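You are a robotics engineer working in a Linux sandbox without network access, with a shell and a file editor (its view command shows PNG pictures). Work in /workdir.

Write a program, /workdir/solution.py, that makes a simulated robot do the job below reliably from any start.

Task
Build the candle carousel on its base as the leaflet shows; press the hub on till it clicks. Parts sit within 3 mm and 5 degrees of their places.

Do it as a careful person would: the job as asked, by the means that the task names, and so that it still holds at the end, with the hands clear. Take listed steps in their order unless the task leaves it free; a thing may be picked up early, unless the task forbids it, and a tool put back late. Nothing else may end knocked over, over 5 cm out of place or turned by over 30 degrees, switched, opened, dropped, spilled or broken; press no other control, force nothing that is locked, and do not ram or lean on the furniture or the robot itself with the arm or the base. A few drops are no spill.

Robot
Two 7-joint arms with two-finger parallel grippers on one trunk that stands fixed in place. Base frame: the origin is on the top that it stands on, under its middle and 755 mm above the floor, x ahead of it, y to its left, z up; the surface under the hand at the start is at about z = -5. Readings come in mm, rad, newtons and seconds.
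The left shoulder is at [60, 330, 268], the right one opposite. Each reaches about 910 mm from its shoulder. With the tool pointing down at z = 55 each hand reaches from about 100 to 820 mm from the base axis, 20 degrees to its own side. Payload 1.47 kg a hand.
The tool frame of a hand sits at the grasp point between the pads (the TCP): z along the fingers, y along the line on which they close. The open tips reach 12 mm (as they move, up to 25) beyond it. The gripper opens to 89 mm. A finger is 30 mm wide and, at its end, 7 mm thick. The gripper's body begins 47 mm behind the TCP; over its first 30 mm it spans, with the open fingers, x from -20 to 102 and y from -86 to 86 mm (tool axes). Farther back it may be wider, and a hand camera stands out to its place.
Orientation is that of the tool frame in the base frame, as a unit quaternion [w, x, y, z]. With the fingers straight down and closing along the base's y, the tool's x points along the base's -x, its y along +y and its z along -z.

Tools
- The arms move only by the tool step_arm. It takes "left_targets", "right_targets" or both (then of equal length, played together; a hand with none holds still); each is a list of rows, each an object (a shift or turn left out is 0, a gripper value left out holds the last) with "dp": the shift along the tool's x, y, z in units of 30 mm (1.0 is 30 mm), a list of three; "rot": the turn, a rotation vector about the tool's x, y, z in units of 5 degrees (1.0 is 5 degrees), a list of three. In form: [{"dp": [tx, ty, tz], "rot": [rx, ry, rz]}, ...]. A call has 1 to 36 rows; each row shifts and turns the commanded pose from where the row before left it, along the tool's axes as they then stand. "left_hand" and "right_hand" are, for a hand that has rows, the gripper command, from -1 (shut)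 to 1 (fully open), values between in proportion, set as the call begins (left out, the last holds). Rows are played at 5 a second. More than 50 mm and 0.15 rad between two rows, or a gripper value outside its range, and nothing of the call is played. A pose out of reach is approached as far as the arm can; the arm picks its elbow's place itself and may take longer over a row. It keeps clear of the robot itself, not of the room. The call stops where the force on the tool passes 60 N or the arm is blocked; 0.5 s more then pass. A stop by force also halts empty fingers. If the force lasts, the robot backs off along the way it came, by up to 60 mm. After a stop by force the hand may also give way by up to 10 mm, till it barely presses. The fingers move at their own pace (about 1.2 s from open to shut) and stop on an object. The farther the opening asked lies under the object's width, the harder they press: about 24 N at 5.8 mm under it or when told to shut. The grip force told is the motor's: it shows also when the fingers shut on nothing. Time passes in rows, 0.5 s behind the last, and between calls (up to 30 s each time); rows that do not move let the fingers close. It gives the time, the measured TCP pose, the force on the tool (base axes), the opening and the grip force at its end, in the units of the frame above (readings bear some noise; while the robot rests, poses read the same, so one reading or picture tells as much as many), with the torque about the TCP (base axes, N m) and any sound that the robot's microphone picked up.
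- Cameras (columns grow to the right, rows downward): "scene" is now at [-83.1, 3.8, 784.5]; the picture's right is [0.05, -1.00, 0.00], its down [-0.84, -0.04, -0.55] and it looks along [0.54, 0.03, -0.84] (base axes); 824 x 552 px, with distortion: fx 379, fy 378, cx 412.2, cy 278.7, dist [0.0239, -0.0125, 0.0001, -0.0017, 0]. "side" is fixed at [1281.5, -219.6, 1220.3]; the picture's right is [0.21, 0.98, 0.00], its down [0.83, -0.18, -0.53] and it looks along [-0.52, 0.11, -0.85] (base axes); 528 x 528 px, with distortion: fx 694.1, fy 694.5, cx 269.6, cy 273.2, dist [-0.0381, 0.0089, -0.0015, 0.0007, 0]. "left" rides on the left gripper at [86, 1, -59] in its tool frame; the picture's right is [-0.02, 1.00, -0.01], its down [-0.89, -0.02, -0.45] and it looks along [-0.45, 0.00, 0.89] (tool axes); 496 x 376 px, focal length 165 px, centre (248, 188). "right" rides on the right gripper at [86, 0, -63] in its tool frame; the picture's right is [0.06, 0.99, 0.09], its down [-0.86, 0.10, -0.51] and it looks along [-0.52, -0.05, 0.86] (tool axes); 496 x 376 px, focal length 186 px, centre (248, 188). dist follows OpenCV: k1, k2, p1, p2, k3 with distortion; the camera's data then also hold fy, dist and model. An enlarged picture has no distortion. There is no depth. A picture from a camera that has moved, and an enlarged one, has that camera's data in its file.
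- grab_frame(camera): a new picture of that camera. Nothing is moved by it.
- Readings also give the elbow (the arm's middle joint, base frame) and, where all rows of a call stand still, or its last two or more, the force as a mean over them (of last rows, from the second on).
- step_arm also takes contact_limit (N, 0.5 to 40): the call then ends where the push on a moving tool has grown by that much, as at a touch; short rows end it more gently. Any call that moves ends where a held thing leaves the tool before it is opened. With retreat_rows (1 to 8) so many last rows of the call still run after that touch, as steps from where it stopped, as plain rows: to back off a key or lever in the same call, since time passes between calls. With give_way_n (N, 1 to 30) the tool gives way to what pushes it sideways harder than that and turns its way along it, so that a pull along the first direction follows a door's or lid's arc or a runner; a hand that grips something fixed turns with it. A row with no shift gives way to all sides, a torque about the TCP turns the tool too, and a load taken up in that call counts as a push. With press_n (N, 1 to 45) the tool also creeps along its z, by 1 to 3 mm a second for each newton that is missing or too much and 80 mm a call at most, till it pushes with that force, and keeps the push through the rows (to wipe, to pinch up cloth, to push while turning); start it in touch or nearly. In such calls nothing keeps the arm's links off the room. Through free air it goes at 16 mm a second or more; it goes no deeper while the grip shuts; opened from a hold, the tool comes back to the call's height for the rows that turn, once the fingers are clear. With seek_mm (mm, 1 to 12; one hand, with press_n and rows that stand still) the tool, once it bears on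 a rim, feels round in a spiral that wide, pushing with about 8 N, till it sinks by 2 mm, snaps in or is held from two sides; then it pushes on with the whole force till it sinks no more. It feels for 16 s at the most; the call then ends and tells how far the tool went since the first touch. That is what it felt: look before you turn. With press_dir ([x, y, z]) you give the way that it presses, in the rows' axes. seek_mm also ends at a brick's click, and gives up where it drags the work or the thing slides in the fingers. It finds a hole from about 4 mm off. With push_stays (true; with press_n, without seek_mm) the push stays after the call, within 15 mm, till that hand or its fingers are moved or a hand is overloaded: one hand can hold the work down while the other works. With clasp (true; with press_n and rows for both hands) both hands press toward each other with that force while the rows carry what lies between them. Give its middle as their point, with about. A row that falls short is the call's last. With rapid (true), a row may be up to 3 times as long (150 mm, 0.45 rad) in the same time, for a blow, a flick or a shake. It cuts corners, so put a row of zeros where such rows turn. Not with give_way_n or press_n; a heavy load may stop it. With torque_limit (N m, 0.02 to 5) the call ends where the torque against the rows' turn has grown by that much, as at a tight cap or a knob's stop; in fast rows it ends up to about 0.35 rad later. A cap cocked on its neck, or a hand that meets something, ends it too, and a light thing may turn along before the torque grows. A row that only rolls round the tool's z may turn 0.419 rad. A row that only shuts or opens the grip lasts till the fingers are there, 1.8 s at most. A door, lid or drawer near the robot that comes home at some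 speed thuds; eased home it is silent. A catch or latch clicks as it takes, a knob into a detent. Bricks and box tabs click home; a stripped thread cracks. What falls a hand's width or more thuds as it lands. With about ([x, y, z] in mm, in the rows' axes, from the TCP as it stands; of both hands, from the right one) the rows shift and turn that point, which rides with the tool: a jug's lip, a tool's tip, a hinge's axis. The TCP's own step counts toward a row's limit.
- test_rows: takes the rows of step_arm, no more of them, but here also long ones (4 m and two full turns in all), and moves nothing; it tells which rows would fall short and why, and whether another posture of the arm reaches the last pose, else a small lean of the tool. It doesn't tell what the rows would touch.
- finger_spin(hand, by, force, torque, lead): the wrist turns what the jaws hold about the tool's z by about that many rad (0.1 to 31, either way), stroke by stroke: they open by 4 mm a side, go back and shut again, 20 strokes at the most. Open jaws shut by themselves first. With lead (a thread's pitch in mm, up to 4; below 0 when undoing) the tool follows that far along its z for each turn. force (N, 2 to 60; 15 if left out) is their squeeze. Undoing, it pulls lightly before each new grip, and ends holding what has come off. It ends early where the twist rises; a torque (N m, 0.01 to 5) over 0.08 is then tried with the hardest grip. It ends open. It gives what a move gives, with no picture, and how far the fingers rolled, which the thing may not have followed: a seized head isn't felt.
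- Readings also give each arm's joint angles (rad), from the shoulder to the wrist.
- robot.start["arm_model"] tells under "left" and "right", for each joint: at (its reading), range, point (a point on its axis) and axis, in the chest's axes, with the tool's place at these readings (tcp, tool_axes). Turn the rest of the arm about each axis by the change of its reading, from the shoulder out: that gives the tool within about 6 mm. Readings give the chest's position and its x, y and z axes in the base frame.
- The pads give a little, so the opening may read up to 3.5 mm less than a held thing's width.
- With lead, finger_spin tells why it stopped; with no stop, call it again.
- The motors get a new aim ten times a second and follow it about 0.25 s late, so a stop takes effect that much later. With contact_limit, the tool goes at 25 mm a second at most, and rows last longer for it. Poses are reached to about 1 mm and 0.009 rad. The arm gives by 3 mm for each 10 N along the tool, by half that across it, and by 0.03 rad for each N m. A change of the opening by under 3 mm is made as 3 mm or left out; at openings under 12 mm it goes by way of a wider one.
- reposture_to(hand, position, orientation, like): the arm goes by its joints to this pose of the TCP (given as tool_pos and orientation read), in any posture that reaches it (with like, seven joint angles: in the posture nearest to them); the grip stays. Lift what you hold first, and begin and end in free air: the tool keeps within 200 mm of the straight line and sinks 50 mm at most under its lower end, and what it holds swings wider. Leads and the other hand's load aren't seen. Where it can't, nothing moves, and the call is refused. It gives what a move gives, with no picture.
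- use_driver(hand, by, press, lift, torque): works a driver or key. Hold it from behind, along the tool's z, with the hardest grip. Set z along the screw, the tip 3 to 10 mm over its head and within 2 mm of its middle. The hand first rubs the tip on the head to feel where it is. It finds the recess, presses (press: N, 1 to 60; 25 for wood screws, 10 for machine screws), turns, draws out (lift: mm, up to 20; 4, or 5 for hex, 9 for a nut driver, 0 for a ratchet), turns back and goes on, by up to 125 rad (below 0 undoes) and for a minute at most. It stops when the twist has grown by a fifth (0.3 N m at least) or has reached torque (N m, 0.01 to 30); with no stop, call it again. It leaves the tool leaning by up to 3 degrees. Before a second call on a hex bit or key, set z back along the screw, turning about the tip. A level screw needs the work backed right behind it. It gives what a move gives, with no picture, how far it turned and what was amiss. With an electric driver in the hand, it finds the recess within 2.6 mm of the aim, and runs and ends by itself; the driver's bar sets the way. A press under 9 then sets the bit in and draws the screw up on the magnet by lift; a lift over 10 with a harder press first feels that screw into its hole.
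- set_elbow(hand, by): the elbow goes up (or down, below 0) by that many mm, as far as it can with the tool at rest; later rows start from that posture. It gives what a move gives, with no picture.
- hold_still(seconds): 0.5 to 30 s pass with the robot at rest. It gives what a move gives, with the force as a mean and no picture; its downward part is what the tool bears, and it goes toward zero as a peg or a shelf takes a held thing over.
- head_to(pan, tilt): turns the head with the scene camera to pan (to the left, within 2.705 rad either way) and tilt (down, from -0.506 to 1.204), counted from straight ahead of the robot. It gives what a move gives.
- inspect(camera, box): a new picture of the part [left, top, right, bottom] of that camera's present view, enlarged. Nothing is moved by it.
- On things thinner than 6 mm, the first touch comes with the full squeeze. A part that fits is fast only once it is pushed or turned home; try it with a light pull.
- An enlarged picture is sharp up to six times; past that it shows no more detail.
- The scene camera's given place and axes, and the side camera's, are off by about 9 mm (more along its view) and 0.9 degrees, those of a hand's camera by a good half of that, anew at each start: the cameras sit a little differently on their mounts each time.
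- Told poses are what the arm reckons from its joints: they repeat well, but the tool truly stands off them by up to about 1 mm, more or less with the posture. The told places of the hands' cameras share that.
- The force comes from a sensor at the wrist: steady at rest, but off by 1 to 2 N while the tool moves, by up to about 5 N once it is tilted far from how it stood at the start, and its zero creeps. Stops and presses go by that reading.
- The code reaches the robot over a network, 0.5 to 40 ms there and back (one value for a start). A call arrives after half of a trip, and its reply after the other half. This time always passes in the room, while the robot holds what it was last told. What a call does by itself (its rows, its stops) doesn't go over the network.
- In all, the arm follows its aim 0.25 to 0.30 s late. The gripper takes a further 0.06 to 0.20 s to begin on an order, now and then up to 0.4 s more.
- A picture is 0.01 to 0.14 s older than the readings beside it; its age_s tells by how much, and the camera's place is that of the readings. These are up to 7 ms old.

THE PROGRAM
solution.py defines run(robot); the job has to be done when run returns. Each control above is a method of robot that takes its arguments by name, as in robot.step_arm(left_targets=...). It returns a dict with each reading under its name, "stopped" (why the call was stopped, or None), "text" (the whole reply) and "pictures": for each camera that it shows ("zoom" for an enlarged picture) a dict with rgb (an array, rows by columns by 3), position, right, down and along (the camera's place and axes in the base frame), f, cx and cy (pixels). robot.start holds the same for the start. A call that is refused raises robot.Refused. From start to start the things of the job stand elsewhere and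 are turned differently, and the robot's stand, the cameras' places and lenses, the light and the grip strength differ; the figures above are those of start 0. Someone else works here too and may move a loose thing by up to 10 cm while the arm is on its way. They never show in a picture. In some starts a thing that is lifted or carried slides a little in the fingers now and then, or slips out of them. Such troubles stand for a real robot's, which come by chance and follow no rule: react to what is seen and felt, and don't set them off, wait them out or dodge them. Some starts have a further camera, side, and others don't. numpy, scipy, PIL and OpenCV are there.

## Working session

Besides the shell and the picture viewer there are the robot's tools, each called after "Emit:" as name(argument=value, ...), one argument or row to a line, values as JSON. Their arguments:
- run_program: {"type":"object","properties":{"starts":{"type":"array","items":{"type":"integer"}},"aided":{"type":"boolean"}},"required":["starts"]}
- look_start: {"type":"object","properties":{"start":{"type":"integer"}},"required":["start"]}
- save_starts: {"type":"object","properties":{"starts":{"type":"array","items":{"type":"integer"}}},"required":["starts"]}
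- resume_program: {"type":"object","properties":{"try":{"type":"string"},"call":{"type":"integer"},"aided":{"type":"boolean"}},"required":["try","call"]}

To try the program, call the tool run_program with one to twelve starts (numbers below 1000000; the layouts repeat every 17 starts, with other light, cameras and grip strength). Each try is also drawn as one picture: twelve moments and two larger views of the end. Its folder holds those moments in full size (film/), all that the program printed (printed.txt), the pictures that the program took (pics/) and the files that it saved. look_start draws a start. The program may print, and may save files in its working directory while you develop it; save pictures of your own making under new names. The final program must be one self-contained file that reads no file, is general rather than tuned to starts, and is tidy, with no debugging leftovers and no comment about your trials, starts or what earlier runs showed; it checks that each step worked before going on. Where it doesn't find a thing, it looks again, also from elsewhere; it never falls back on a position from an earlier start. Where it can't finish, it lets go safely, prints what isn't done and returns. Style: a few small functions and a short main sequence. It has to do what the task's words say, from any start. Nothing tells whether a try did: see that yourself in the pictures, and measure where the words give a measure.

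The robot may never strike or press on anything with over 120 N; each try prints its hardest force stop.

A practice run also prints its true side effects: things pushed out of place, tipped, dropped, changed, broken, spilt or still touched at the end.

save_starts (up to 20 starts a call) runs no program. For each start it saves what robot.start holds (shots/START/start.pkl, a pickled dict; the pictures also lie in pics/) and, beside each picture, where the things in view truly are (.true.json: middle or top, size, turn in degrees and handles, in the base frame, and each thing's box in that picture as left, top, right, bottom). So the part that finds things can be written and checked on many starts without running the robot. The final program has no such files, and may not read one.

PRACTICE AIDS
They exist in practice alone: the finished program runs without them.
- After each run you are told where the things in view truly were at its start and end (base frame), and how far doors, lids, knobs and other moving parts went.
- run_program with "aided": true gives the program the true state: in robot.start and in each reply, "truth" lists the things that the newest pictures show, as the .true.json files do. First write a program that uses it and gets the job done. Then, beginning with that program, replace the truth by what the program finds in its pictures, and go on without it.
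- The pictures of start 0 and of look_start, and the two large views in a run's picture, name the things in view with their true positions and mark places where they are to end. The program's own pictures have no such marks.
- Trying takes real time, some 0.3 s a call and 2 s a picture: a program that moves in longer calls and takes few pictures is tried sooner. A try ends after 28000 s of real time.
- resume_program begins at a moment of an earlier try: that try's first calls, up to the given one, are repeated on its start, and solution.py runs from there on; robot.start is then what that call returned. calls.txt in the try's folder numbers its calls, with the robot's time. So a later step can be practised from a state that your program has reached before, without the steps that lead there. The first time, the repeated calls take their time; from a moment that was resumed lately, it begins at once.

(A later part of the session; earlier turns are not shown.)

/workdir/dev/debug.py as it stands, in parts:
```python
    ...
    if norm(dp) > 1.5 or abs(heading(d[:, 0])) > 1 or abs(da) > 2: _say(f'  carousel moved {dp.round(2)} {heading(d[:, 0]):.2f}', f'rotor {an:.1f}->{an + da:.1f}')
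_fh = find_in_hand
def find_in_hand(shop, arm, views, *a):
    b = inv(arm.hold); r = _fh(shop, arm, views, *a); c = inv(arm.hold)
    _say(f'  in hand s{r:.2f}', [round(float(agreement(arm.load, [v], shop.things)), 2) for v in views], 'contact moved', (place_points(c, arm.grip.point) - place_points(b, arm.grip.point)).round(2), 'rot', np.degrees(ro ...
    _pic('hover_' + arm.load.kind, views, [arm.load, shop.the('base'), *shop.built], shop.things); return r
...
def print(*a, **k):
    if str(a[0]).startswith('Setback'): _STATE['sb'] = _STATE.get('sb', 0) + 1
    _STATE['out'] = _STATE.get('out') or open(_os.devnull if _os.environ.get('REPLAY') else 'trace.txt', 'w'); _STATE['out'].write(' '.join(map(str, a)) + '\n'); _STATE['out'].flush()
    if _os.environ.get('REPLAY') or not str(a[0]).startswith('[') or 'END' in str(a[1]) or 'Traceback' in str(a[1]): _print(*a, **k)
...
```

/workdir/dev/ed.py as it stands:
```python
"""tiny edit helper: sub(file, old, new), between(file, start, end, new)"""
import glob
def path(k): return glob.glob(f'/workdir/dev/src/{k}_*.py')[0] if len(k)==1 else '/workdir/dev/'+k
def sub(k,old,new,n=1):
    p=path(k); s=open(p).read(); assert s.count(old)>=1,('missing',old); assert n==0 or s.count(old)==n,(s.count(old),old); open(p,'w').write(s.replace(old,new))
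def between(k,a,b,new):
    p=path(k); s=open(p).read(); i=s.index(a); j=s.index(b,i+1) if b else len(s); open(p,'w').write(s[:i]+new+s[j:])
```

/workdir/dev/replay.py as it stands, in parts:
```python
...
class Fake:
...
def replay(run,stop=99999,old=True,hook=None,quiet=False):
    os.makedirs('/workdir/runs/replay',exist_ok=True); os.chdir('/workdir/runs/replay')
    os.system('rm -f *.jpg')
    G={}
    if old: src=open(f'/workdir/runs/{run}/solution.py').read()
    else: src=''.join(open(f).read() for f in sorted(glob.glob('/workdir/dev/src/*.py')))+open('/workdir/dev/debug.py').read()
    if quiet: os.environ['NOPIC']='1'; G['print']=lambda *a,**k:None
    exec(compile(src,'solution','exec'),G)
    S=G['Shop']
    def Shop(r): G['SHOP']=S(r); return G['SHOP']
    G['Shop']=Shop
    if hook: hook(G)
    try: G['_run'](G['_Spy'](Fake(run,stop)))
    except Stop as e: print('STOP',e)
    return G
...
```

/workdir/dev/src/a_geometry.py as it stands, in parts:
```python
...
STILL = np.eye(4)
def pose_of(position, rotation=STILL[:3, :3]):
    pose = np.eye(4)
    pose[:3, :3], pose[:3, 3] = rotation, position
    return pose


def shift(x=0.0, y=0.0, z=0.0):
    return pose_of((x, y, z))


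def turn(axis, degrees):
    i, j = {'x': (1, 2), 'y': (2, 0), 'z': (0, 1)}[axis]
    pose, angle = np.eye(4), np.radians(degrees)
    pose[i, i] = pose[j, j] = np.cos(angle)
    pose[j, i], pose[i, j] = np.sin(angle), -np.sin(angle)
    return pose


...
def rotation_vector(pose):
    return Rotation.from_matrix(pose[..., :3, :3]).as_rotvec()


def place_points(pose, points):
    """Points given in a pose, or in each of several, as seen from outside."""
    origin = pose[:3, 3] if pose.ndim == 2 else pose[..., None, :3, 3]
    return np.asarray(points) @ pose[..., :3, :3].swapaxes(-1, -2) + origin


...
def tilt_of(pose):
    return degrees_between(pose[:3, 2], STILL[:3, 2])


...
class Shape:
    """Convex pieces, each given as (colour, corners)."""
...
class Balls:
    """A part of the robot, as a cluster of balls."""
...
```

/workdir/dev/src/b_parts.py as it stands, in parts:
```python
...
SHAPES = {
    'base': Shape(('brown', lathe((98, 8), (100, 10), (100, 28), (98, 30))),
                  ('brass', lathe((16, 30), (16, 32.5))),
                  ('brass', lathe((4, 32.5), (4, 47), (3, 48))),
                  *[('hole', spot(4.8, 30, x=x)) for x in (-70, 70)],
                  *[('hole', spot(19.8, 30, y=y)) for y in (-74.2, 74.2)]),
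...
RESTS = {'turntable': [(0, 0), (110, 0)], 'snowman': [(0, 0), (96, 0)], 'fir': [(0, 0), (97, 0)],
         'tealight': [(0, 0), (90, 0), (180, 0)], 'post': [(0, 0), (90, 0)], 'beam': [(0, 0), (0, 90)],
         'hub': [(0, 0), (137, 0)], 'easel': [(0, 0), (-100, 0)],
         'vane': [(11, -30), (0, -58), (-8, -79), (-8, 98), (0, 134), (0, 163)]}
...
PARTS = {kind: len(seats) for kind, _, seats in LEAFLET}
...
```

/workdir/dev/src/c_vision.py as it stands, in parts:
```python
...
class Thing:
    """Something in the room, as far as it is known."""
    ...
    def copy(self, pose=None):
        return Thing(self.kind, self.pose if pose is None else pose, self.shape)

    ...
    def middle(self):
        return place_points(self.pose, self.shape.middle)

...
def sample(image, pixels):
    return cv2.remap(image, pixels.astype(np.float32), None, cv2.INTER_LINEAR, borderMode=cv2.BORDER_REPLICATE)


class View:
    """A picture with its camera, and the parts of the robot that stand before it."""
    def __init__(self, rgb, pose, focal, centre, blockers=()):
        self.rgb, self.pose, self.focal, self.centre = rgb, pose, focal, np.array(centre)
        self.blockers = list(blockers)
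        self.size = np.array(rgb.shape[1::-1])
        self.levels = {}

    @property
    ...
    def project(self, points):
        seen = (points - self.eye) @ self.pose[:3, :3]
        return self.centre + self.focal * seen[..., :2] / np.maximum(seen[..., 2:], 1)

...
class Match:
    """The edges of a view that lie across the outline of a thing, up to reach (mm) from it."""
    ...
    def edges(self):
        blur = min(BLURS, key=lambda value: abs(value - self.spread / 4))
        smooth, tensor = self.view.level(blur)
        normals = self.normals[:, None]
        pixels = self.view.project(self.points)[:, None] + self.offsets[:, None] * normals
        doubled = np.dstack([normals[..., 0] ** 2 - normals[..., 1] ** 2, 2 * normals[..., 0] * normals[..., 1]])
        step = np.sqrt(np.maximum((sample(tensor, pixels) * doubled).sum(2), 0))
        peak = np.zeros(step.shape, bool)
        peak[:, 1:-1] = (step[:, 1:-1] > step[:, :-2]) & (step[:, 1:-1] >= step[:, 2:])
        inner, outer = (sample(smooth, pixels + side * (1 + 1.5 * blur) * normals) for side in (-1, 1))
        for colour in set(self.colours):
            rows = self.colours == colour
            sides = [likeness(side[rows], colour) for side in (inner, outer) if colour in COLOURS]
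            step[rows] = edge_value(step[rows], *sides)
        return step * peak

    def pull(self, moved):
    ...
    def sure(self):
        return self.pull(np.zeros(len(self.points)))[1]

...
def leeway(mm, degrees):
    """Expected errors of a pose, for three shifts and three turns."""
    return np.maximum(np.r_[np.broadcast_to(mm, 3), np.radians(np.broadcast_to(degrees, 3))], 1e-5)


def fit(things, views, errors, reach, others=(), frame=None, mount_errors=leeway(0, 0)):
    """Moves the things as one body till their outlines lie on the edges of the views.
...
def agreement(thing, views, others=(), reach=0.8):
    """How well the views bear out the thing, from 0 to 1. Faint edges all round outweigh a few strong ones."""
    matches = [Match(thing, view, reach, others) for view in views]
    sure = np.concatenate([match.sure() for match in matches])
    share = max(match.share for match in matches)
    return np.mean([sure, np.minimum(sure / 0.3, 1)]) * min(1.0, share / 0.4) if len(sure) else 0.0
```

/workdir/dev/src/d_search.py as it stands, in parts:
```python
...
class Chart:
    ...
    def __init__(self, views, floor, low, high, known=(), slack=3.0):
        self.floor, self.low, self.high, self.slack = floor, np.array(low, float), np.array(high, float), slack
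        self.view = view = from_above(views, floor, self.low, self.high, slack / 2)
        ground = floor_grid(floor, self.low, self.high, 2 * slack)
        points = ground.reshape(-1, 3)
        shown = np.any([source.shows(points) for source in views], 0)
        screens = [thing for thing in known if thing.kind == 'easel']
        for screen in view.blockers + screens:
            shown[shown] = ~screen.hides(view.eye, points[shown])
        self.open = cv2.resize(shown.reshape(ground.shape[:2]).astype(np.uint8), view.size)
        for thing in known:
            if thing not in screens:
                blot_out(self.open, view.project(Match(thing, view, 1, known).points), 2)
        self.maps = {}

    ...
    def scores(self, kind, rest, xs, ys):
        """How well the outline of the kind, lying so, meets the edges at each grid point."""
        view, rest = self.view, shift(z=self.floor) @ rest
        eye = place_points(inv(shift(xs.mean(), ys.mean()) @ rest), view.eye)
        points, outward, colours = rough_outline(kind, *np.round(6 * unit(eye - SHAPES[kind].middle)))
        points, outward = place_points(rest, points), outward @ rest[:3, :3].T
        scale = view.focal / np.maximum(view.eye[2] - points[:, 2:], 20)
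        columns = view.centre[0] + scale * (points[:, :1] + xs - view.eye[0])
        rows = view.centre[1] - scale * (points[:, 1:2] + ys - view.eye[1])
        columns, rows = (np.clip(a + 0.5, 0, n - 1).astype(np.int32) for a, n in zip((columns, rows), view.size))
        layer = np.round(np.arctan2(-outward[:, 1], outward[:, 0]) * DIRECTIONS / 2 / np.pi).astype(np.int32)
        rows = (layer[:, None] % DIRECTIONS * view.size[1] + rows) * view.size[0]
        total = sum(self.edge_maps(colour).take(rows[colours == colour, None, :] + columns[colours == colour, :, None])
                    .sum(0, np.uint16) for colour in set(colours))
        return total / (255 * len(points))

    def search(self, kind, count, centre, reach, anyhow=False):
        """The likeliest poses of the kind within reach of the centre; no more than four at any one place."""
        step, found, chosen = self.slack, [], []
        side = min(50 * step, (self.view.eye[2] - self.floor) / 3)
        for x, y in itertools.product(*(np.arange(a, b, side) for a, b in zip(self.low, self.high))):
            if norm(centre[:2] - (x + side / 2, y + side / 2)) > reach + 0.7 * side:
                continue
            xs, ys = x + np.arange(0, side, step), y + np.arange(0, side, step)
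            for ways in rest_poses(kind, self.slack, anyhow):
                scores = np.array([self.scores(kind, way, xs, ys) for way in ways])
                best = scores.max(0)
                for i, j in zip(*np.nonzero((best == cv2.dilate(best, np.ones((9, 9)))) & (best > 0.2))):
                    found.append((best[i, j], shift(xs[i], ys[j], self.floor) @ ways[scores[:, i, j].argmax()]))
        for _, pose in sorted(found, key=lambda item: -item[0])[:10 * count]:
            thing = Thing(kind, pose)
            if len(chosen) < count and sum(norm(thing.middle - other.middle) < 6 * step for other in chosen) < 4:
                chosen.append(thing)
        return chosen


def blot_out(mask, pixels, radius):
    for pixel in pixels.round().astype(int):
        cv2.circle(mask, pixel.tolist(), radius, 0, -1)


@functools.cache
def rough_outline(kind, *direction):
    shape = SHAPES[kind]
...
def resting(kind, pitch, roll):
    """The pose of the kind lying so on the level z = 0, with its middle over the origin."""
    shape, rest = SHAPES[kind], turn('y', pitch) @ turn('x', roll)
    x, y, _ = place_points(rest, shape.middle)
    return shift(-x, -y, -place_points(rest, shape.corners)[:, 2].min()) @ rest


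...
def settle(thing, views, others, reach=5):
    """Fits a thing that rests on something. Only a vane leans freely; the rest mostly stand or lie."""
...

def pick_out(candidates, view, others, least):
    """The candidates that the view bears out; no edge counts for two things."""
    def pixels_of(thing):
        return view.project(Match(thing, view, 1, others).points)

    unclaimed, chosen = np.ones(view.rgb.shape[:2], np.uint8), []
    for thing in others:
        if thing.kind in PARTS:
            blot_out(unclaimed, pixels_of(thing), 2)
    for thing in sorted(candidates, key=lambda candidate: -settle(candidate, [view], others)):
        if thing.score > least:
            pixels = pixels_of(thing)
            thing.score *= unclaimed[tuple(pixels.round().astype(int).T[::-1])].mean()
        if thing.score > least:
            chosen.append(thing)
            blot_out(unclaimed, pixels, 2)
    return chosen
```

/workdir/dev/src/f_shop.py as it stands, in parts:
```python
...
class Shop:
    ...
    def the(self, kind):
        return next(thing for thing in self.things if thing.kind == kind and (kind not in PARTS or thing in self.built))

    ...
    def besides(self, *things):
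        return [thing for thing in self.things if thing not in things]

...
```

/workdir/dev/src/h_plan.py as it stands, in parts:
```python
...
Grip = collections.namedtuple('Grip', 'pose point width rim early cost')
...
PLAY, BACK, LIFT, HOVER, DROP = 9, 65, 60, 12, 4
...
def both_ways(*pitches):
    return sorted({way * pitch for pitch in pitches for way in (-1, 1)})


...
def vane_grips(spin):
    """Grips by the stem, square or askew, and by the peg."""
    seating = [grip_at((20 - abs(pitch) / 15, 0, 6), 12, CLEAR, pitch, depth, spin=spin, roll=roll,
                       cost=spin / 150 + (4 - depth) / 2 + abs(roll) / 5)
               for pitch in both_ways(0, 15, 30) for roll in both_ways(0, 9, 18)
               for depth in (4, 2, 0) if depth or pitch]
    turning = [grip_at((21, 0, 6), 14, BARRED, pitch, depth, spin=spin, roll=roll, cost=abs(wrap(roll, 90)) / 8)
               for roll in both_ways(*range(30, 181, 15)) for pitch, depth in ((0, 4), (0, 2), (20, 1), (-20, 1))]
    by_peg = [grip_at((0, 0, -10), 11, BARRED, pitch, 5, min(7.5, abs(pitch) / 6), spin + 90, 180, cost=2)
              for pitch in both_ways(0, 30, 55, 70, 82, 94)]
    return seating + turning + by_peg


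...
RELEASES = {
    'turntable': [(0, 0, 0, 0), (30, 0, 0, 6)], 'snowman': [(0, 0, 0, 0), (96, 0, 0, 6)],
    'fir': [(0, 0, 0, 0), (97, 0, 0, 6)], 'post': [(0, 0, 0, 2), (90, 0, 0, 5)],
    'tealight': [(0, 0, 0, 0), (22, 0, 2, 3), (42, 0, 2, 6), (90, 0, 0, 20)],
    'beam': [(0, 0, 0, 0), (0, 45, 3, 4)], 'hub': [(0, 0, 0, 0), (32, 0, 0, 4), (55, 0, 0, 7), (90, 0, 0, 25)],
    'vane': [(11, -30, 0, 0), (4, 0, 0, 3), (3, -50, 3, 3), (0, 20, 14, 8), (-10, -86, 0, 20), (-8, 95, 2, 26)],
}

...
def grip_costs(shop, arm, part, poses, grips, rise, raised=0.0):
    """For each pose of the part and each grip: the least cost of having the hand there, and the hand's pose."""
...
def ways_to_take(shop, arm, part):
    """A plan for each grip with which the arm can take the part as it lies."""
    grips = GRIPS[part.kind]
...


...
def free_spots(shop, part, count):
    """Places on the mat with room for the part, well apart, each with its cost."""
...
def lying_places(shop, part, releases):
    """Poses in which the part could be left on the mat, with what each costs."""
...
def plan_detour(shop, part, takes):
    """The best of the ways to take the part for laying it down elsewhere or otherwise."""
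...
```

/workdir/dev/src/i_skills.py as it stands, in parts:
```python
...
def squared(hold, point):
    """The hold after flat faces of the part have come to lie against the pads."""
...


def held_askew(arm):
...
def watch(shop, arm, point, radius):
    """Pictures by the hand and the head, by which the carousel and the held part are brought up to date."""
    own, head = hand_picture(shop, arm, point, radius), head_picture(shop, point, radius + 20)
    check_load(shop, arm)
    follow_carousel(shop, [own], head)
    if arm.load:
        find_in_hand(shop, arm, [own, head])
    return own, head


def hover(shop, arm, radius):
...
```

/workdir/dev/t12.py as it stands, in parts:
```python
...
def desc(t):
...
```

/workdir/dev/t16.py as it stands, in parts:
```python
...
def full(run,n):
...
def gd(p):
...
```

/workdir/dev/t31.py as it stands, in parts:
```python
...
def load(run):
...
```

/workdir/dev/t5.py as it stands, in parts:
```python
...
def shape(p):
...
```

View /workdir/dev/v.png

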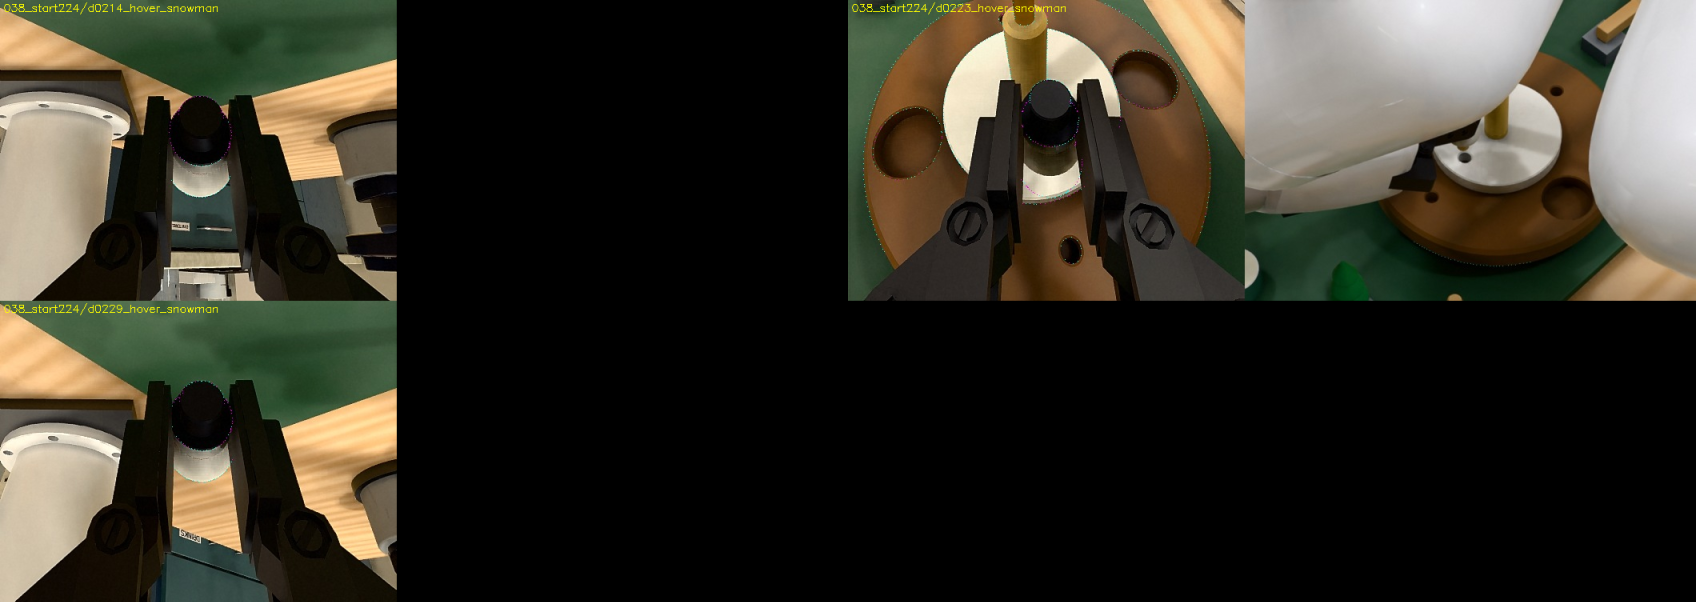

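```bash
cd /workdir/dev; python - <<'EOF'
from ed import *
sub('c','''        self.levels = {}
''','''        self.levels, self.unclaimed = {}, np.ones(rgb.shape[:2], np.uint8)
''')
sub('c','''        return step * peak
''','''        return step * peak * sample(self.view.unclaimed, pixels)
''')
between('d','def pick_out(','''    return chosen
@@@''','') if 0 else None
s=open('src/d_search.py').read()
i=s.index('def pick_out(')
s=s[:i]+'''def pick_out(candidates, view, others, least):
    """The candidates that the view bears out; no edge counts for two things."""
    candidates, chosen = sorted(candidates, key=lambda thing: -settle(thing, [view], others)), []
    for thing in others:
        if thing.kind in PARTS:
            blot_out(view.unclaimed, outline_pixels(thing, view, others))
    for thing in candidates:
        if thing.score > least:
            pixels = outline_pixels(thing, view, others)
            thing.score *= view.unclaimed[tuple(pixels.T[::-1])].mean()
            if thing.score > least:
                chosen.append(thing)
                blot_out(view.unclaimed, pixels)
    return chosen
'''
open('src/d_search.py','w').write(s)
between('d','def blot_out(','@functools.cache\ndef rough_outline','''def outline_pixels(thing, view, others):
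    return view.project(Match(thing, view, 1, others).points).round().astype(int)


def blot_out(mask, pixels, radius=2):
    for pixel in pixels:
        cv2.circle(mask, pixel.tolist(), radius, 0, -1)


''')
sub('d','blot_out(self.open, view.project(Match(thing, view, 1, known).points), 2)','blot_out(self.open, outline_pixels(thing, view, known))')
sub('i','''    if arm.load:
        find_in_hand(shop, arm, [own, head])
''','''    if arm.load:
        for thing in shop.the('base'), *shop.built:
            blot_out(own.unclaimed, outline_pixels(thing, own, shop.things), 4)
        find_in_hand(shop, arm, [own, head])
''')
sub('h','''    'vane': [(11, -30, 0, 0), (4, 0, 0, 3), (3, -50, 3, 3), (0, 20, 14, 8), (-10, -86, 0, 20), (-8, 95, 2, 26)],
''','''    'vane': [(11, -30, 0, 0), (4, 0, 0, 3), (3, -50, 3, 3), (0, 20, 14, 8), (-10, -90, 0, 20), (-10, -108, 0, 22),
             (-10, -114, 8, 28), (-3, 175, 0, 44)],
''')
EOF
cat > t42.py <<'EOF'
"""in-hand fits of the current code at each watch of a recorded run (old code drives)"""
import sys,glob,numpy as np,copy
from replay import replay
N={}; exec(compile(''.join(open(f).read() for f in sorted(glob.glob('/workdir/dev/src/*.py'))),'new','exec'),N)
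def hook(G):
    f=G['find_in_hand']
    def g(shop,arm,views,*a):
        if len(views)==2:
            keep=arm.load.pose,arm.hold,arm.grip; p=arm.load; before=G['place_points'](p.pose,p.shape.skin)
            V=[N['View'](v.rgb,v.pose,v.focal,v.centre,v.blockers) for v in views]
            for t in shop.the('base'),*shop.built: N['blot_out'](V[0].unclaimed,N['outline_pixels'](t,V[0],shop.things),4)
            s=N['find_in_hand'](shop,arm,V); new=G['place_points'](p.pose,p.shape.skin); p.pose,arm.hold,arm.grip=keep
            r=f(shop,arm,views,*a); old=G['place_points'](p.pose,p.shape.skin)
            d=lambda a,b:np.linalg.norm(a-b,axis=1).max().round(1)
            print(G['_N'][0],p.kind,f'old s{r:.2f} mv{d(old,before)} new s{s:.2f} mv{d(new,before)} diff {d(old,new)}'); return r
        return f(shop,arm,views,*a)
    G['find_in_hand']=g
replay(sys.argv[1],int(sys.argv[2]),hook=hook,quiet=True)
EOF
cat > t43.py <<'EOF'
"""which release the planner picks for parts lying in each rest"""
from t16 import *
rng=np.random.default_rng(1); kind=sys.argv[1]
for run in sys.argv[2:]:
    n=int(sorted(glob.glob(f'../runs/{run}/case*.pk'))[-1][-7:-3])
    for rest in RESTS[kind][1:]:
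      for _ in range(2):
        shop,part,views=full(run,n); shop.things.remove(part); shop.uneven=[]
        part=Thing(kind,STILL); sp=free_spots(shop,part,5); part.pose=pose_of(sp[rng.integers(len(sp))][0])@turn('z',rng.uniform(0,360))@resting(kind,*rest); shop.things.append(part)
        takes={a:ways_to_take(shop,a,part) for a in shop.arms}
        if not any(takes.values()): print(run,rest,'no grip'); continue
        p=plan_detour(shop,part,takes); places,costs=lying_places(shop,part,RELEASES[kind])
        c,T=grip_costs(shop,p.arm,part,places,[p.grip],LIFT,DROP); b=(c[:,0]+costs).argmin()
        print(run[4:],rest,gd(p).split('off')[0],gd(p).split()[-1],'->',Rotation.from_matrix(places[b][:3,:3]).as_euler('ZYX',degrees=True)[1:].round(),round(c[b,0],1),'lean',round(180-tilt_of(T[b,0])))
EOF
python t42.py 038_start224 1100 & python t43.py vane 038_start218 038_start308 038_start319 > o.txt; wait; cat o.txt
```

```text
106 turntable old s0.76 mv0.4 new s0.75 mv0.4 diff 0.2
112 turntable old s0.83 mv1.8 new s0.81 mv1.8 diff 0.1
223 snowman old s0.50 mv13.1 new s0.49 mv13.2 diff 0.4
279 snowman old s0.54 mv13.1 new s0.53 mv13.1 diff 0.1
283 snowman old s0.43 mv5.3 new s0.41 mv5.2 diff 0.2
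293 snowman old s0.49 mv1.1 new s0.45 mv1.8 diff 0.8
333 snowman old s0.45 mv20.3 new s0.42 mv19.7 diff 0.7
384 snowman old s0.52 mv2.3 new s0.47 mv0.5 diff 2.4
390 snowman old s0.46 mv0.7 new s0.47 mv0.7 diff 0.2
435 fir old s0.62 mv3.4 new s0.61 mv3.4 diff 0.3
441 fir old s0.68 mv0.4 new s0.65 mv0.4 diff 0.2
481 tealight old s0.75 mv1.8 new s0.74 mv1.8 diff 0.0
491 tealight old s0.72 mv0.6 new s0.71 mv0.6 diff 0.0
497 tealight old s0.73 mv1.2 new s0.64 mv1.0 diff 0.3
531 tealight old s0.74 mv0.8 new s0.65 mv0.8 diff 0.2
541 tealight old s0.68 mv0.9 new s0.59 mv1.1 diff 0.3
548 tealight old s0.79 mv0.8 new s0.77 mv0.8 diff 0.1
586 post old s0.78 mv2.0 new s0.76 mv2.0 diff 0.0
592 post old s0.58 mv0.4 new s0.57 mv0.4 diff 0.0
626 post old s0.84 mv1.0 new s0.82 mv1.0 diff 0.0
636 post old s0.82 mv0.7 new s0.80 mv0.7 diff 0.0
657 post old s0.78 mv0.7 new s0.76 mv0.7 diff 0.1
690 beam old s0.74 mv0.7 new s0.71 mv0.7 diff 0.1
696 beam old s0.71 mv1.1 new s0.68 mv1.0 diff 0.1
735 hub old s0.80 mv1.0 new s0.77 mv0.9 diff 0.0
745 hub old s0.78 mv5.2 new s0.75 mv5.3 diff 0.0
751 hub old s0.83 mv0.4 new s0.80 mv0.4 diff 0.0
795 vane old s0.76 mv1.4 new s0.69 mv1.5 diff 0.1
801 vane old s0.80 mv0.4 new s0.79 mv0.4 diff 0.0
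838 vane old s0.66 mv0.9 new s0.62 mv1.1 diff 0.2
845 vane old s0.49 mv0.4 new s0.48 mv0.4 diff 0.0
882 vane old s0.77 mv1.1 new s0.77 mv1.1 diff 0.0
888 vane old s0.87 mv0.5 new s0.86 mv0.5 diff 0.0
929 vane old s0.79 mv1.0 new s0.70 mv0.9 diff 0.1
935 vane old s0.61 mv1.3 new s0.60 mv1.3 diff 0.0
976 vane old s0.77 mv0.9 new s0.76 mv0.9 diff 0.0
982 vane old s0.81 mv0.4 new s0.78 mv0.4 diff 0.0
1023 vane old s0.47 mv1.3 new s0.46 mv2.3 diff 3.2
1029 vane old s0.19 mv0.6 new s0.17 mv5.9 diff 5.3
start218 (0, -58) 9.7 left at[21.  0.  6.] w14 srp[-180.   75.    0.]  lean17 -> [ 11. -30.] 2.4 lean 46
start218 (0, -58) 9.6 left at[21.  0.  6.] w14 srp[-180.   75.    0.]  lean17 -> [ 11. -30.] 2.4 lean 46
start218 (-8, -79) 9.8 right at[21.  0.  6.] w14 srp[ -0. -75.  -0.]  lean9 -> [ 11. -30.] 2.4 lean 46
start218 (-8, -79) 9.8 right at[21.  0.  6.] w14 srp[ -0. -75.  -0.]  lean9 -> [ 11. -30.] 2.4 lean 46
start218 (-8, 98) 18.3 left at[21.  0.  6.] w14 srp[ 0. 75. -0.]  lean24 -> [ 0. 20.] 2.3 lean 55
start218 (-8, 98) 18.8 right at[21.  0.  6.] w14 srp[ 0. 75. -0.]  lean24 -> [ 0. 20.] 2.7 lean 55
start218 (0, 134) 35.1 left at[  0.   0. -10.] w11 srp[  90.    0. -180.]  lean46 -> [ -10. -108.] 4.8 lean 72
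start218 (0, 134) 23.0 left at[  0.   0. -10.] w11 srp[-90.   0.  86.]  lean48 -> [ 0. 20.] 3.6 lean 66
start218 (0, 163) 52.4 right at[21.  0.  6.] w14 srp[  0.   0. 180.]  lean17 -> [ -3. 175.] 2.0 lean 6
start218 (0, 163) 53.4 left at[21.  0.  6.] w14 srp[ 180.   15. -180.]  lean2 -> [ -3. 175.] 2.0 lean 10
start308 (0, -58) 9.6 left at[21.  0.  6.] w14 srp[-180.   75.    0.]  lean17 -> [ 11. -30.] 2.4 lean 46
start308 (0, -58) 9.5 left at[21.  0.  6.] w14 srp[ -0. -75.  -0.]  lean17 -> [ 11. -30.] 2.4 lean 46
start308 (-8, -79) 9.6 left at[21.  0.  6.] w14 srp[ -0. -75.  -0.]  lean9 -> [ 11. -30.] 2.4 lean 46
start308 (-8, -79) 9.6 left at[21.  0.  6.] w14 srp[ -0. -75.  -0.]  lean9 -> [ 11. -30.] 2.4 lean 46
start308 (-8, 98) 18.2 left at[21.  0.  6.] w14 srp[ 0. 75. -0.]  lean24 -> [ 0. 20.] 2.3 lean 55
start308 (-8, 98) 58.1 left at[  0.   0. -10.] w11 srp[ 90.   0. -98.]  lean8 -> [ -3. 175.] 3.1 lean 77
start308 (0, 134) 54.4 left at[  0.   0. -10.] w11 srp[  90.    0. -150.]  lean16 -> [ -3. 175.] 1.9 lean 25
start308 (0, 134) 22.9 left at[  0.   0. -10.] w11 srp[-90.   0.  86.]  lean48 -> [ 0. 20.] 3.5 lean 66
start308 (0, 163) 34.6 left at[  0.   0. -10.] w11 srp[  90.    0. -180.]  lean17 -> [ -10. -108.] 4.6 lean 72
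start308 (0, 163) 33.8 left at[  0.   0. -10.] w11 srp[  90.    0. -180.]  lean17 -> [ -10. -108.] 4.6 lean 72
start319 (0, -58) 9.8 right at[21.  0.  6.] w14 srp[-180.   75.    0.]  lean17 -> [ 11. -30.] 2.4 lean 46
start319 (0, -58) 9.8 right at[21.  0.  6.] w14 srp[ -0. -75.  -0.]  lean17 -> [ 11. -30.] 2.4 lean 46
start319 (-8, -79) 10.6 right at[21.  0.  6.] w14 srp[ -0. -75.  -0.]  lean9 -> [ 11. -30.] 2.4 lean 46
start319 (-8, -79) 9.8 left at[21.  0.  6.] w14 srp[-180.   75.    0.]  lean9 -> [ 11. -30.] 2.4 lean 46
start319 (-8, 98) 18.7 left at[21.  0.  6.] w14 srp[ 0. 75. -0.]  lean24 -> [ 0. 20.] 2.4 lean 55
start319 (-8, 98) 18.6 left at[21.  0.  6.] w14 srp[ 0. 75. -0.]  lean24 -> [ 0. 20.] 2.4 lean 55
start319 (0, 134) 54.6 right at[  0.   0. -10.] w11 srp[  90.    0. -150.]  lean16 -> [ -3. 175.] 1.9 lean 25
start319 (0, 134) 35.0 left at[  0.   0. -10.] w11 srp[  90.    0. -180.]  lean46 -> [ -10. -108.] 4.5 lean 72
start319 (0, 163) 53.6 right at[21.  0.  6.] w14 srp[  0. -15. 180.]  lean2 -> [ -3. 175.] 2.0 lean 10
start319 (0, 163) 35.5 left at[  0.   0. -10.] w11 srp[  90.    0. -180.]  lean17 -> [ -10. -108.] 4.5 lean 72
```

```bash
cd /workdir/dev; python - <<'EOF'
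from ed import *
sub('c','''        self.levels, self.unclaimed = {}, np.ones(rgb.shape[:2], np.uint8)
''','''        self.levels = {}
''')
sub('c','''        return step * peak * sample(self.view.unclaimed, pixels)
''','''        return step * peak
''')
s=open('src/d_search.py').read()
i=s.index('def pick_out(')
s=s[:i]+'''def pick_out(candidates, view, others, least):
    """The candidates that the view bears out; no edge counts for two things."""
    unclaimed, chosen = np.ones(view.rgb.shape[:2], np.uint8), []
    for thing in others:
        if thing.kind in PARTS:
            blot_out(unclaimed, outline_pixels(thing, view, others))
    for thing in sorted(candidates, key=lambda candidate: -settle(candidate, [view], others)):
        if thing.score > least:
            pixels = outline_pixels(thing, view, others)
            thing.score *= unclaimed[tuple(pixels.T[::-1])].mean()
            if thing.score > least:
                chosen.append(thing)
                blot_out(unclaimed, pixels)
    return chosen
'''
open('src/d_search.py','w').write(s)
sub('d','''def blot_out(mask, pixels, radius=2):
    for pixel in pixels:
        cv2.circle(mask, pixel.tolist(), radius, 0, -1)''','''def blot_out(mask, pixels):
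    for pixel in pixels:
        cv2.circle(mask, pixel.tolist(), 2, 0, -1)''')
sub('i','''        for thing in shop.the('base'), *shop.built:
            blot_out(own.unclaimed, outline_pixels(thing, own, shop.things), 4)
''','')
sub('h','''(-10, -90, 0, 20), (-10, -108, 0, 22),
             (-10, -114, 8, 28), (-3, 175, 0, 44)],''','''(-10, -90, 4, 20), (-10, -106, 0, 21),
             (-10, -106, 6, 24), (-10, -115, 8, 30)],''')
sub('h','''for pitch in both_ways(0, 30, 55, 70, 82, 94)]''','''for pitch in both_ways(0, 15, 30, 55, 70, 82, 94)]''')
EOF
cat > t44.py <<'EOF'
"""save the in-hand cases of a run"""
import sys,pickle,cv2
from replay import replay
run=sys.argv[1]
def hook(G):
    f=G['find_in_hand']
    def g(shop,arm,views,*a):
        st=(G['_views'](views),[t for t,o in zip(G['_things'](shop),shop.things) if o is not arm.load],arm.load.kind,arm.load.pose,arm.pose,tuple(arm.grip),arm.gap)
        r=f(shop,arm,views,*a); pickle.dump((*st,arm.load.pose,r),open(f'/workdir/dev/inhand/{run}_{G["_N"][0]:04d}.pk','wb')); return r
    G['find_in_hand']=g
replay(run,int(sys.argv[2]),hook=hook,quiet=True)
EOF
mkdir -p inhand; python t44.py 038_start224 1100 & python t43.py vane 038_start218 038_start308 038_start319 > o.txt; wait; grep '134\|163\| 98' o.txt
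cat > t45.py <<'EOF'
from t12 import *
def icase(f):
    vs,th,kind,pose,ap,grip,gap,after,score=pickle.load(open(f,'rb'))
    shop=Shop.__new__(Shop); shop.things=[Thing(k,p,s and Shape(*s)) for k,p,s in th]
    class A: pass
    arm=A(); arm.load=Thing(kind,pose); arm.pose=ap; arm.hold=inv(pose)@ap; arm.grip=Grip(*grip); arm.gap=gap; shop.things.append(arm.load)
    return shop,arm,[View(cv2.imdecode(a,1),b,f,ce,[Balls(*x) for x in bl]) for a,b,f,ce,bl in vs],after,score
def zoom(v,t,others,S=4,R=80):
    c=v.project(t.middle).astype(int) if not hasattr(v,'c') else v.c; v.c=c
    im=cv2.resize(cv2.getRectSubPix((255*(v.rgb[:,:,::-1]/255.)**.55).astype(np.uint8),(2*R+1,2*R+1),tuple(map(float,c))),None,fx=S,fy=S,interpolation=cv2.INTER_CUBIC)
    m=Match(t,v,.4,others)
    for u,s in zip(v.project(m.points),m.sure()): cv2.circle(im,((u-c+R+.5)*S).astype(int).tolist(),1,(255,255,0) if s>.3 else (255,0,255),-1)
    return im
if __name__=='__main__':
  rows=[]
  for f in sys.argv[1:]:
    shop,arm,views,after,score=icase(f'inhand/{f}.pk'); part=arm.load; ims=[]
    frame=pose_of(place_points(part.pose,arm.grip.point),arm.pose[:3,:3])
    tight, wide = leeway((0.8, 0.3, 1.2), (1, 5, 2)), leeway((5, 0.5, 6), (6, 15, 4))
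    for s,e,r in (0,tight,4),(0,wide,12),(12,wide,12):
        m=part.copy(shift(z=-s)@part.pose); fit([m],views,e,r,shop.besides(part),frame)
        print(f,s,r,round(agreement(m,views,shop.besides(part),.4),2),np.degrees(rotation_vector(inv(frame)@m.pose@inv(part.pose)@frame)).round(1)); ims.append(zoom(views[0],m,shop.besides(part),3))
    rows.append(np.hstack(ims))
  cv2.imwrite('v.png',np.vstack(rows))
EOF
python t45.py 038_start224_0223 038_start224_0214
```

```text
start218 (-8, 98) 18.3 left at[21.  0.  6.] w14 srp[ 0. 75. -0.]  lean24 -> [ 0. 20.] 2.3 lean 55
start218 (-8, 98) 18.8 right at[21.  0.  6.] w14 srp[ 0. 75. -0.]  lean24 -> [ 0. 20.] 2.7 lean 55
start218 (0, 134) 35.6 left at[  0.   0. -10.] w11 srp[  90.    0. -180.]  lean46 -> [ -10. -106.] 3.4 lean 74
start218 (0, 134) 23.0 left at[  0.   0. -10.] w11 srp[-90.   0.  86.]  lean48 -> [ 0. 20.] 3.6 lean 66
start218 (0, 163) 64.1 right at[21.  0.  6.] w14 srp[  0.   0. 180.]  lean17 -> [ 11. -30.] inf lean 148
start218 (0, 163) 65.0 left at[21.  0.  6.] w14 srp[ 180.   15. -180.]  lean2 -> [ 11. -30.] inf lean 161
start308 (-8, 98) 18.2 left at[21.  0.  6.] w14 srp[ 0. 75. -0.]  lean24 -> [ 0. 20.] 2.3 lean 55
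start308 (-8, 98) 64.1 left at[21.  0.  6.] w14 srp[-160.  -90.    0.]  lean14 -> [ 11. -30.] inf lean 122
start308 (0, 134) 41.8 left at[  0.   0. -10.] w11 srp[ -90.    0. -165.]  lean61 -> [ -10. -115.] 2.3 lean 51
start308 (0, 134) 22.9 left at[  0.   0. -10.] w11 srp[-90.   0.  86.]  lean48 -> [ 0. 20.] 3.5 lean 66
start308 (0, 163) 34.1 left at[  0.   0. -10.] w11 srp[ 90.   0. 150.]  lean47 -> [ -10. -106.] 2.6 lean 45
start308 (0, 163) 32.8 left at[  0.   0. -10.] w11 srp[ 90.   0. 165.]  lean32 -> [ -10. -106.] 2.9 lean 60
start319 (-8, 98) 18.7 left at[21.  0.  6.] w14 srp[ 0. 75. -0.]  lean24 -> [ 0. 20.] 2.4 lean 55
start319 (-8, 98) 18.6 left at[21.  0.  6.] w14 srp[ 0. 75. -0.]  lean24 -> [ 0. 20.] 2.4 lean 55
start319 (0, 134) 66.3 right at[  0.   0. -10.] w11 srp[  90.    0. -150.]  lean16 -> [ 11. -30.] inf lean 169
start319 (0, 134) 35.7 left at[  0.   0. -10.] w11 srp[  90.    0. -180.]  lean46 -> [ -10. -106.] 3.2 lean 74
start319 (0, 163) 65.2 right at[21.  0.  6.] w14 srp[  0. -15. 180.]  lean2 -> [ 11. -30.] inf lean 161
start319 (0, 163) 36.1 left at[  0.   0. -10.] w11 srp[  90.    0. -180.]  lean17 -> [ -10. -106.] 3.2 lean 74
038_start224_0223 0 4 0.46 [-0.   0.2 -0.3]
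038_start224_0223 0 12 0.5 [ -0.1 -14.8   0.8]
038_start224_0223 12 12 0.47 [ -0.7 -15.8   1.9]
038_start224_0214 0 4 0.42 [-0.   0.6 -0.1]
038_start224_0214 0 12 0.43 [-0.5  0.8  0.1]
038_start224_0214 12 12 0.25 [ -0.8 -14.5   0.4]<sys>:0: UserWarning: Gimbal lock detected. Setting third angle to zero since it is not possible to uniquely determine all angles.
```

View /workdir/dev/v.png

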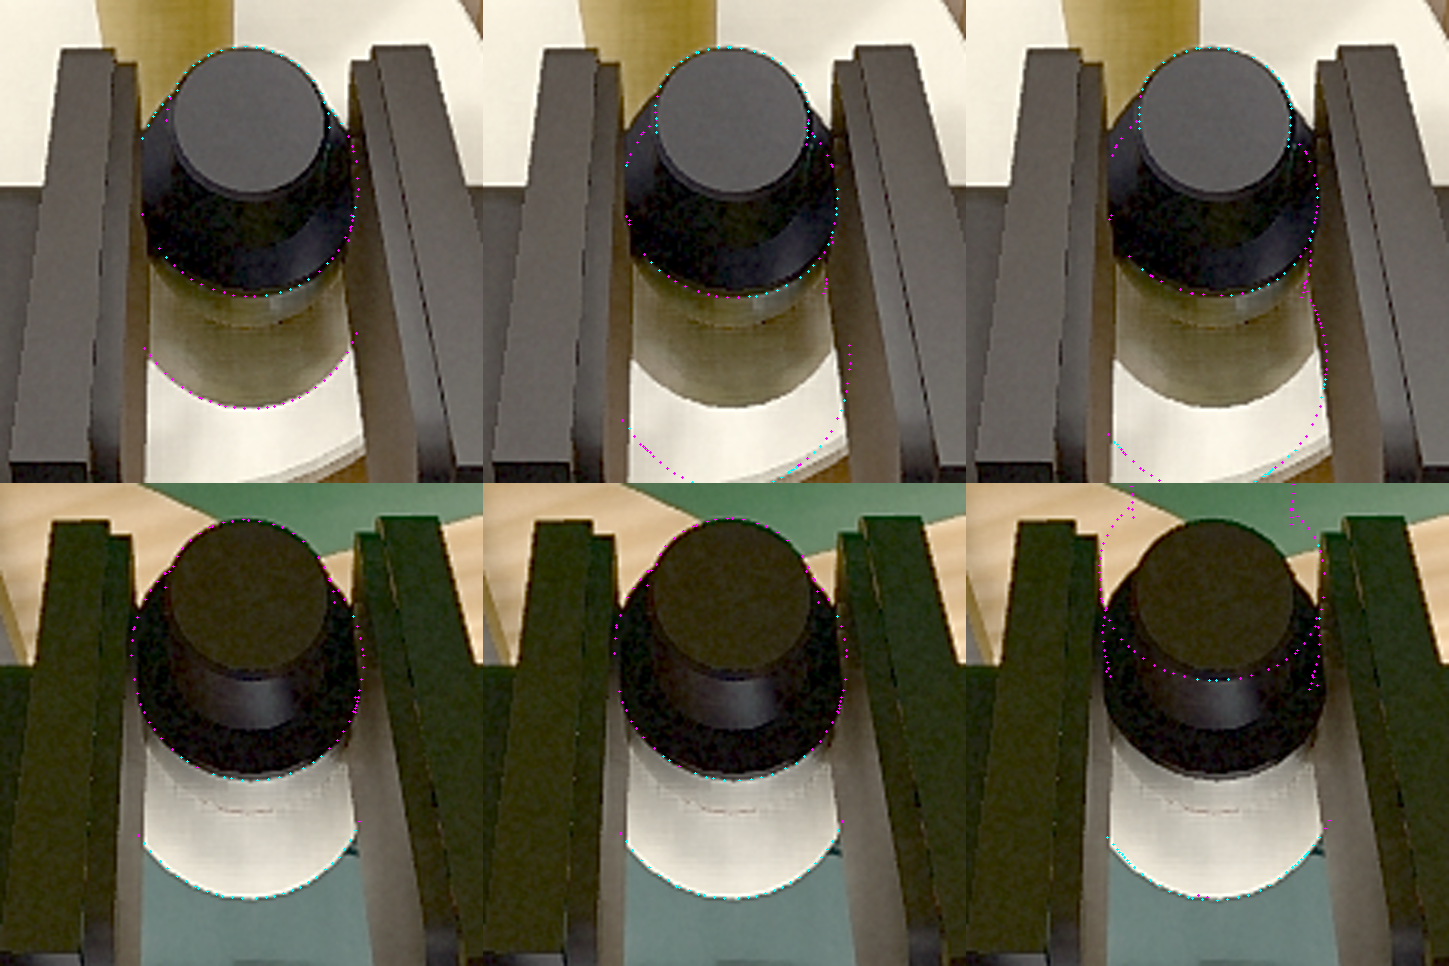

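```bash
cd /workdir/dev; cat >> t43.py <<'EOF'
        if p.cost>60:
            print('    at',part.middle.round(),[s[0].round() for s in free_spots(shop,part,3)],len(places),np.isfinite(costs).sum())
            for q in sum(takes.values(),[]):
                if q.grip.width==11: c,T=grip_costs(shop,q.arm,part,places,[q.grip],LIFT,DROP); print('      ',gd(q),np.isfinite(c).sum(),(c[:,0]+costs).min())
EOF
python t43.py vane 038_start218 2>&1 | tail -32; (for r in 038_start208 037_start309 037_start310 034_start224 038_start218 038_start210; do python t44.py $r 2000; done > /dev/null 2>&1 &) ; sleep 1
```

```text
start218 (0, -58) 9.7 left at[21.  0.  6.] w14 srp[-180.   75.    0.]  lean17 -> [ 11. -30.] 2.4 lean 46
start218 (0, -58) 9.6 left at[21.  0.  6.] w14 srp[-180.   75.    0.]  lean17 -> [ 11. -30.] 2.4 lean 46
start218 (-8, -79) 9.8 right at[21.  0.  6.] w14 srp[ -0. -75.  -0.]  lean9 -> [ 11. -30.] 2.4 lean 46
start218 (-8, -79) 9.8 right at[21.  0.  6.] w14 srp[ -0. -75.  -0.]  lean9 -> [ 11. -30.] 2.4 lean 46
start218 (-8, 98) 18.3 left at[21.  0.  6.] w14 srp[ 0. 75. -0.]  lean24 -> [ 0. 20.] 2.3 lean 55
start218 (-8, 98) 18.8 right at[21.  0.  6.] w14 srp[ 0. 75. -0.]  lean24 -> [ 0. 20.] 2.7 lean 55
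start218 (0, 134) 35.6 left at[  0.   0. -10.] w11 srp[  90.    0. -180.]  lean46 -> [ -10. -106.] 3.4 lean 74
start218 (0, 134) 23.0 left at[  0.   0. -10.] w11 srp[-90.   0.  86.]  lean48 -> [ 0. 20.] 3.6 lean 66
start218 (0, 163) 64.1 right at[21.  0.  6.] w14 srp[  0.   0. 180.]  lean17 -> [ 11. -30.] inf lean 148
    at [ 633. -446.   18.] [array([463., 254.,   8.]), array([574.,  96.,   8.]), array([551., 193.,   8.])] 216 216
       6.7 right at[  0.   0. -10.] w11 srp[  90.    0. -165.] off[-2.5  0.  20.5] early1016 lean2 0 inf
       7.4 right at[  0.   0. -10.] w11 srp[-90.   0. 165.] off[ 2.5  0.  20.5] early1016 lean2 0 inf
start218 (0, 163) 65.0 left at[21.  0.  6.] w14 srp[ 180.   15. -180.]  lean2 -> [ 11. -30.] inf lean 161
    at [574.  96.  18.] [array([463., 254.,   8.]), array([574.,  96.,   8.]), array([551., 193.,   8.])] 216 216
       5.5 right at[  0.   0. -10.] w11 srp[-90.   0. 165.] off[ 2.5  0.  20.5] early1016 lean2 0 inf
       6.1 left at[  0.   0. -10.] w11 srp[-90.   0. 150.] off[ 5.   0.  20.5] early1021 lean13 0 inf
       5.5 left at[  0.   0. -10.] w11 srp[-90.   0. 165.] off[ 2.5  0.  20.5] early1016 lean2 0 inf
```

```bash
cd /workdir/dev; cat > t46.py <<'EOF'
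from t16 import *
run=sys.argv[1]
for n in sys.argv[2:]:
        shop,part,views=full(run,int(n)); kind=part.kind
        takes={a:ways_to_take(shop,a,part) for a in shop.arms}
        if not any(takes.values()): print(run,'no grip'); continue
        p=plan_detour(shop,part,takes); places,costs=lying_places(shop,part,RELEASES[kind])
        c,T=grip_costs(shop,p.arm,part,places,[p.grip],LIFT,DROP); b=(c[:,0]+costs).argmin()
        print(n,desc(part),gd(p).split('off')[0],gd(p).split()[-1],'->',Rotation.from_matrix(places[b][:3,:3]).as_euler('ZYX',degrees=True)[1:].round(),round(c[b,0],1),'lean',round(180-tilt_of(T[b,0])))
EOF
python t46.py 038_start218 742 822 856 889 917 950 967 997 1026 1071 1105 1133; for r in 037_start306 037_start308 038_start319; do timeout 170 python t44.py $r 2000 >/dev/null; done; ls inhand | wc -l
```

```text
742 vane [ 466 -312  19.] [-177  0 168.] s0.81 33.8 right at[  0.   0. -10.] w11 srp[ -90.    0. -125.]  lean67 -> [ -10. -106.] 2.3 lean 21
822 vane [540 317 19.] [-125  -0 163.] s0.84 34.5 left at[  0.   0. -10.] w11 srp[  90.    0. -180.]  lean17 -> [ -10. -106.] 3.4 lean 74
856 vane [474 261 19.] [118 -0 162.] s0.89 35.2 left at[  0.   0. -10.] w11 srp[  90.    0. -180.]  lean18 -> [ -10. -106.] 3.4 lean 74
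889 vane [465 265 20.] [158 -0 163.] s0.83 34.7 left at[  0.   0. -10.] w11 srp[  90.    0. -180.]  lean17 -> [ -10. -106.] 3.4 lean 74
917 vane [345 266 19.] [-81 -0 163.] s0.80 33.2 left at[  0.   0. -10.] w11 srp[ 90.   0. 165.]  lean32 -> [ -10. -106.] 3.3 lean 60
950 vane [460 253 19.] [ 2 -0 163.] s0.91 33.5 left at[  0.   0. -10.] w11 srp[ 90.   0. 150.]  lean47 -> [ -10. -106.] 2.6 lean 45
967 vane [502 291 19.] [ 1 -0 163.] s0.93 34.1 left at[  0.   0. -10.] w11 srp[ -90.    0. -125.]  lean72 -> [ -10. -106.] 2.3 lean 21
997 vane [459 265 19.] [-167  -0 163.] s0.91 34.6 left at[  0.   0. -10.] w11 srp[  90.    0. -180.]  lean17 -> [ -10. -106.] 3.4 lean 74
1026 vane [450 239 19.] [-37 -0 163.] s0.82 33.2 left at[  0.   0. -10.] w11 srp[ 90.   0. 165.]  lean32 -> [ -10. -106.] 3.3 lean 60
1071 vane [408 269 19.] [-62  0 163.] s0.88 34.5 left at[  0.   0. -10.] w11 srp[ -90.    0. -125.]  lean72 -> [ -10. -106.] 2.3 lean 21
1105 vane [371 259 19.] [ 40 -1 162.] s0.86 40.3 right at[  0.   0. -10.] w11 srp[  90.    0. -180.]  lean18 -> [ -10. -115.] 2.5 lean 65
1133 vane [463 255 19.] [ 0 -0 163.] s0.87 34.3 left at[  0.   0. -10.] w11 srp[ -90.    0. -125.]  lean72 -> [ -10. -106.] 2.3 lean 21
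177
```

```bash
cd /workdir/dev; cat > t47.py <<'EOF'
from t45 import *
import collections
plain={k:Shape(*(('any '+c,p) for c,p in s.pieces)) for k,s in SHAPES.items()}
S=collections.defaultdict(list)
for f in sorted(glob.glob('inhand/*.pk')):
    shop,arm,views,after,score=icase(f); part=arm.load; R=[]
    if part.kind in ('vane', 'beam') and not held_askew(arm): part.pose = arm.pose @ inv(squared(arm.hold, arm.grip.point))
    frame=pose_of(place_points(part.pose,arm.grip.point),arm.pose[:3,:3])
    tight, wide = leeway((0.8, 0.3, 1.2), (1, 5, 2)), leeway((5, 0.5, 6), (6, 15, 4))
    for s,e,r in (0,tight,4),(0,wide,12),(12,wide,12):
        m=part.copy(shift(z=-s)@part.pose); fit([m],views,e,r,shop.besides(part),frame)
        R.append((agreement(m,views,shop.besides(part),.4),agreement(Thing(m.kind,m.pose,plain[m.kind]),views,shop.besides(part),.4),place_points(m.pose,m.shape.skin)))
    a=max(range(3),key=lambda i:R[i][0]+.04*(i==0)); b=max(range(3),key=lambda i:R[i][1]+.04*(i==0))
    d=[norm(r[2]-R[0][2],axis=1).max() for r in R]; S[part.kind].append((R[a][0],R[b][1]))
    if max(d[a],d[b])>1.2: print(f[7:-3].replace('_start',' '),part.kind,len(views),'col',a,np.round([r[0] for r in R],2),'plain',b,np.round([r[1] for r in R],2),'d',np.round(d[1:],1))
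for k,v in S.items(): print(k,len(v),np.percentile(v,[2,10,50],axis=0).T.round(2).tolist())
EOF
while pgrep -f t44.py >/dev/null; do sleep 5; done; ls inhand | wc -l; python t47.py
```

```text
Still running in the background as job /tmp/bash_jobs.1000/fe3485444800 (pid 25478).
```

```bash
cd /workdir/dev; pgrep -af t44.py | cut -c1-100; cat /tmp/bash_jobs.1000/fe3485444800/stdout; ls inhand | wc -l
```

```text
294
```

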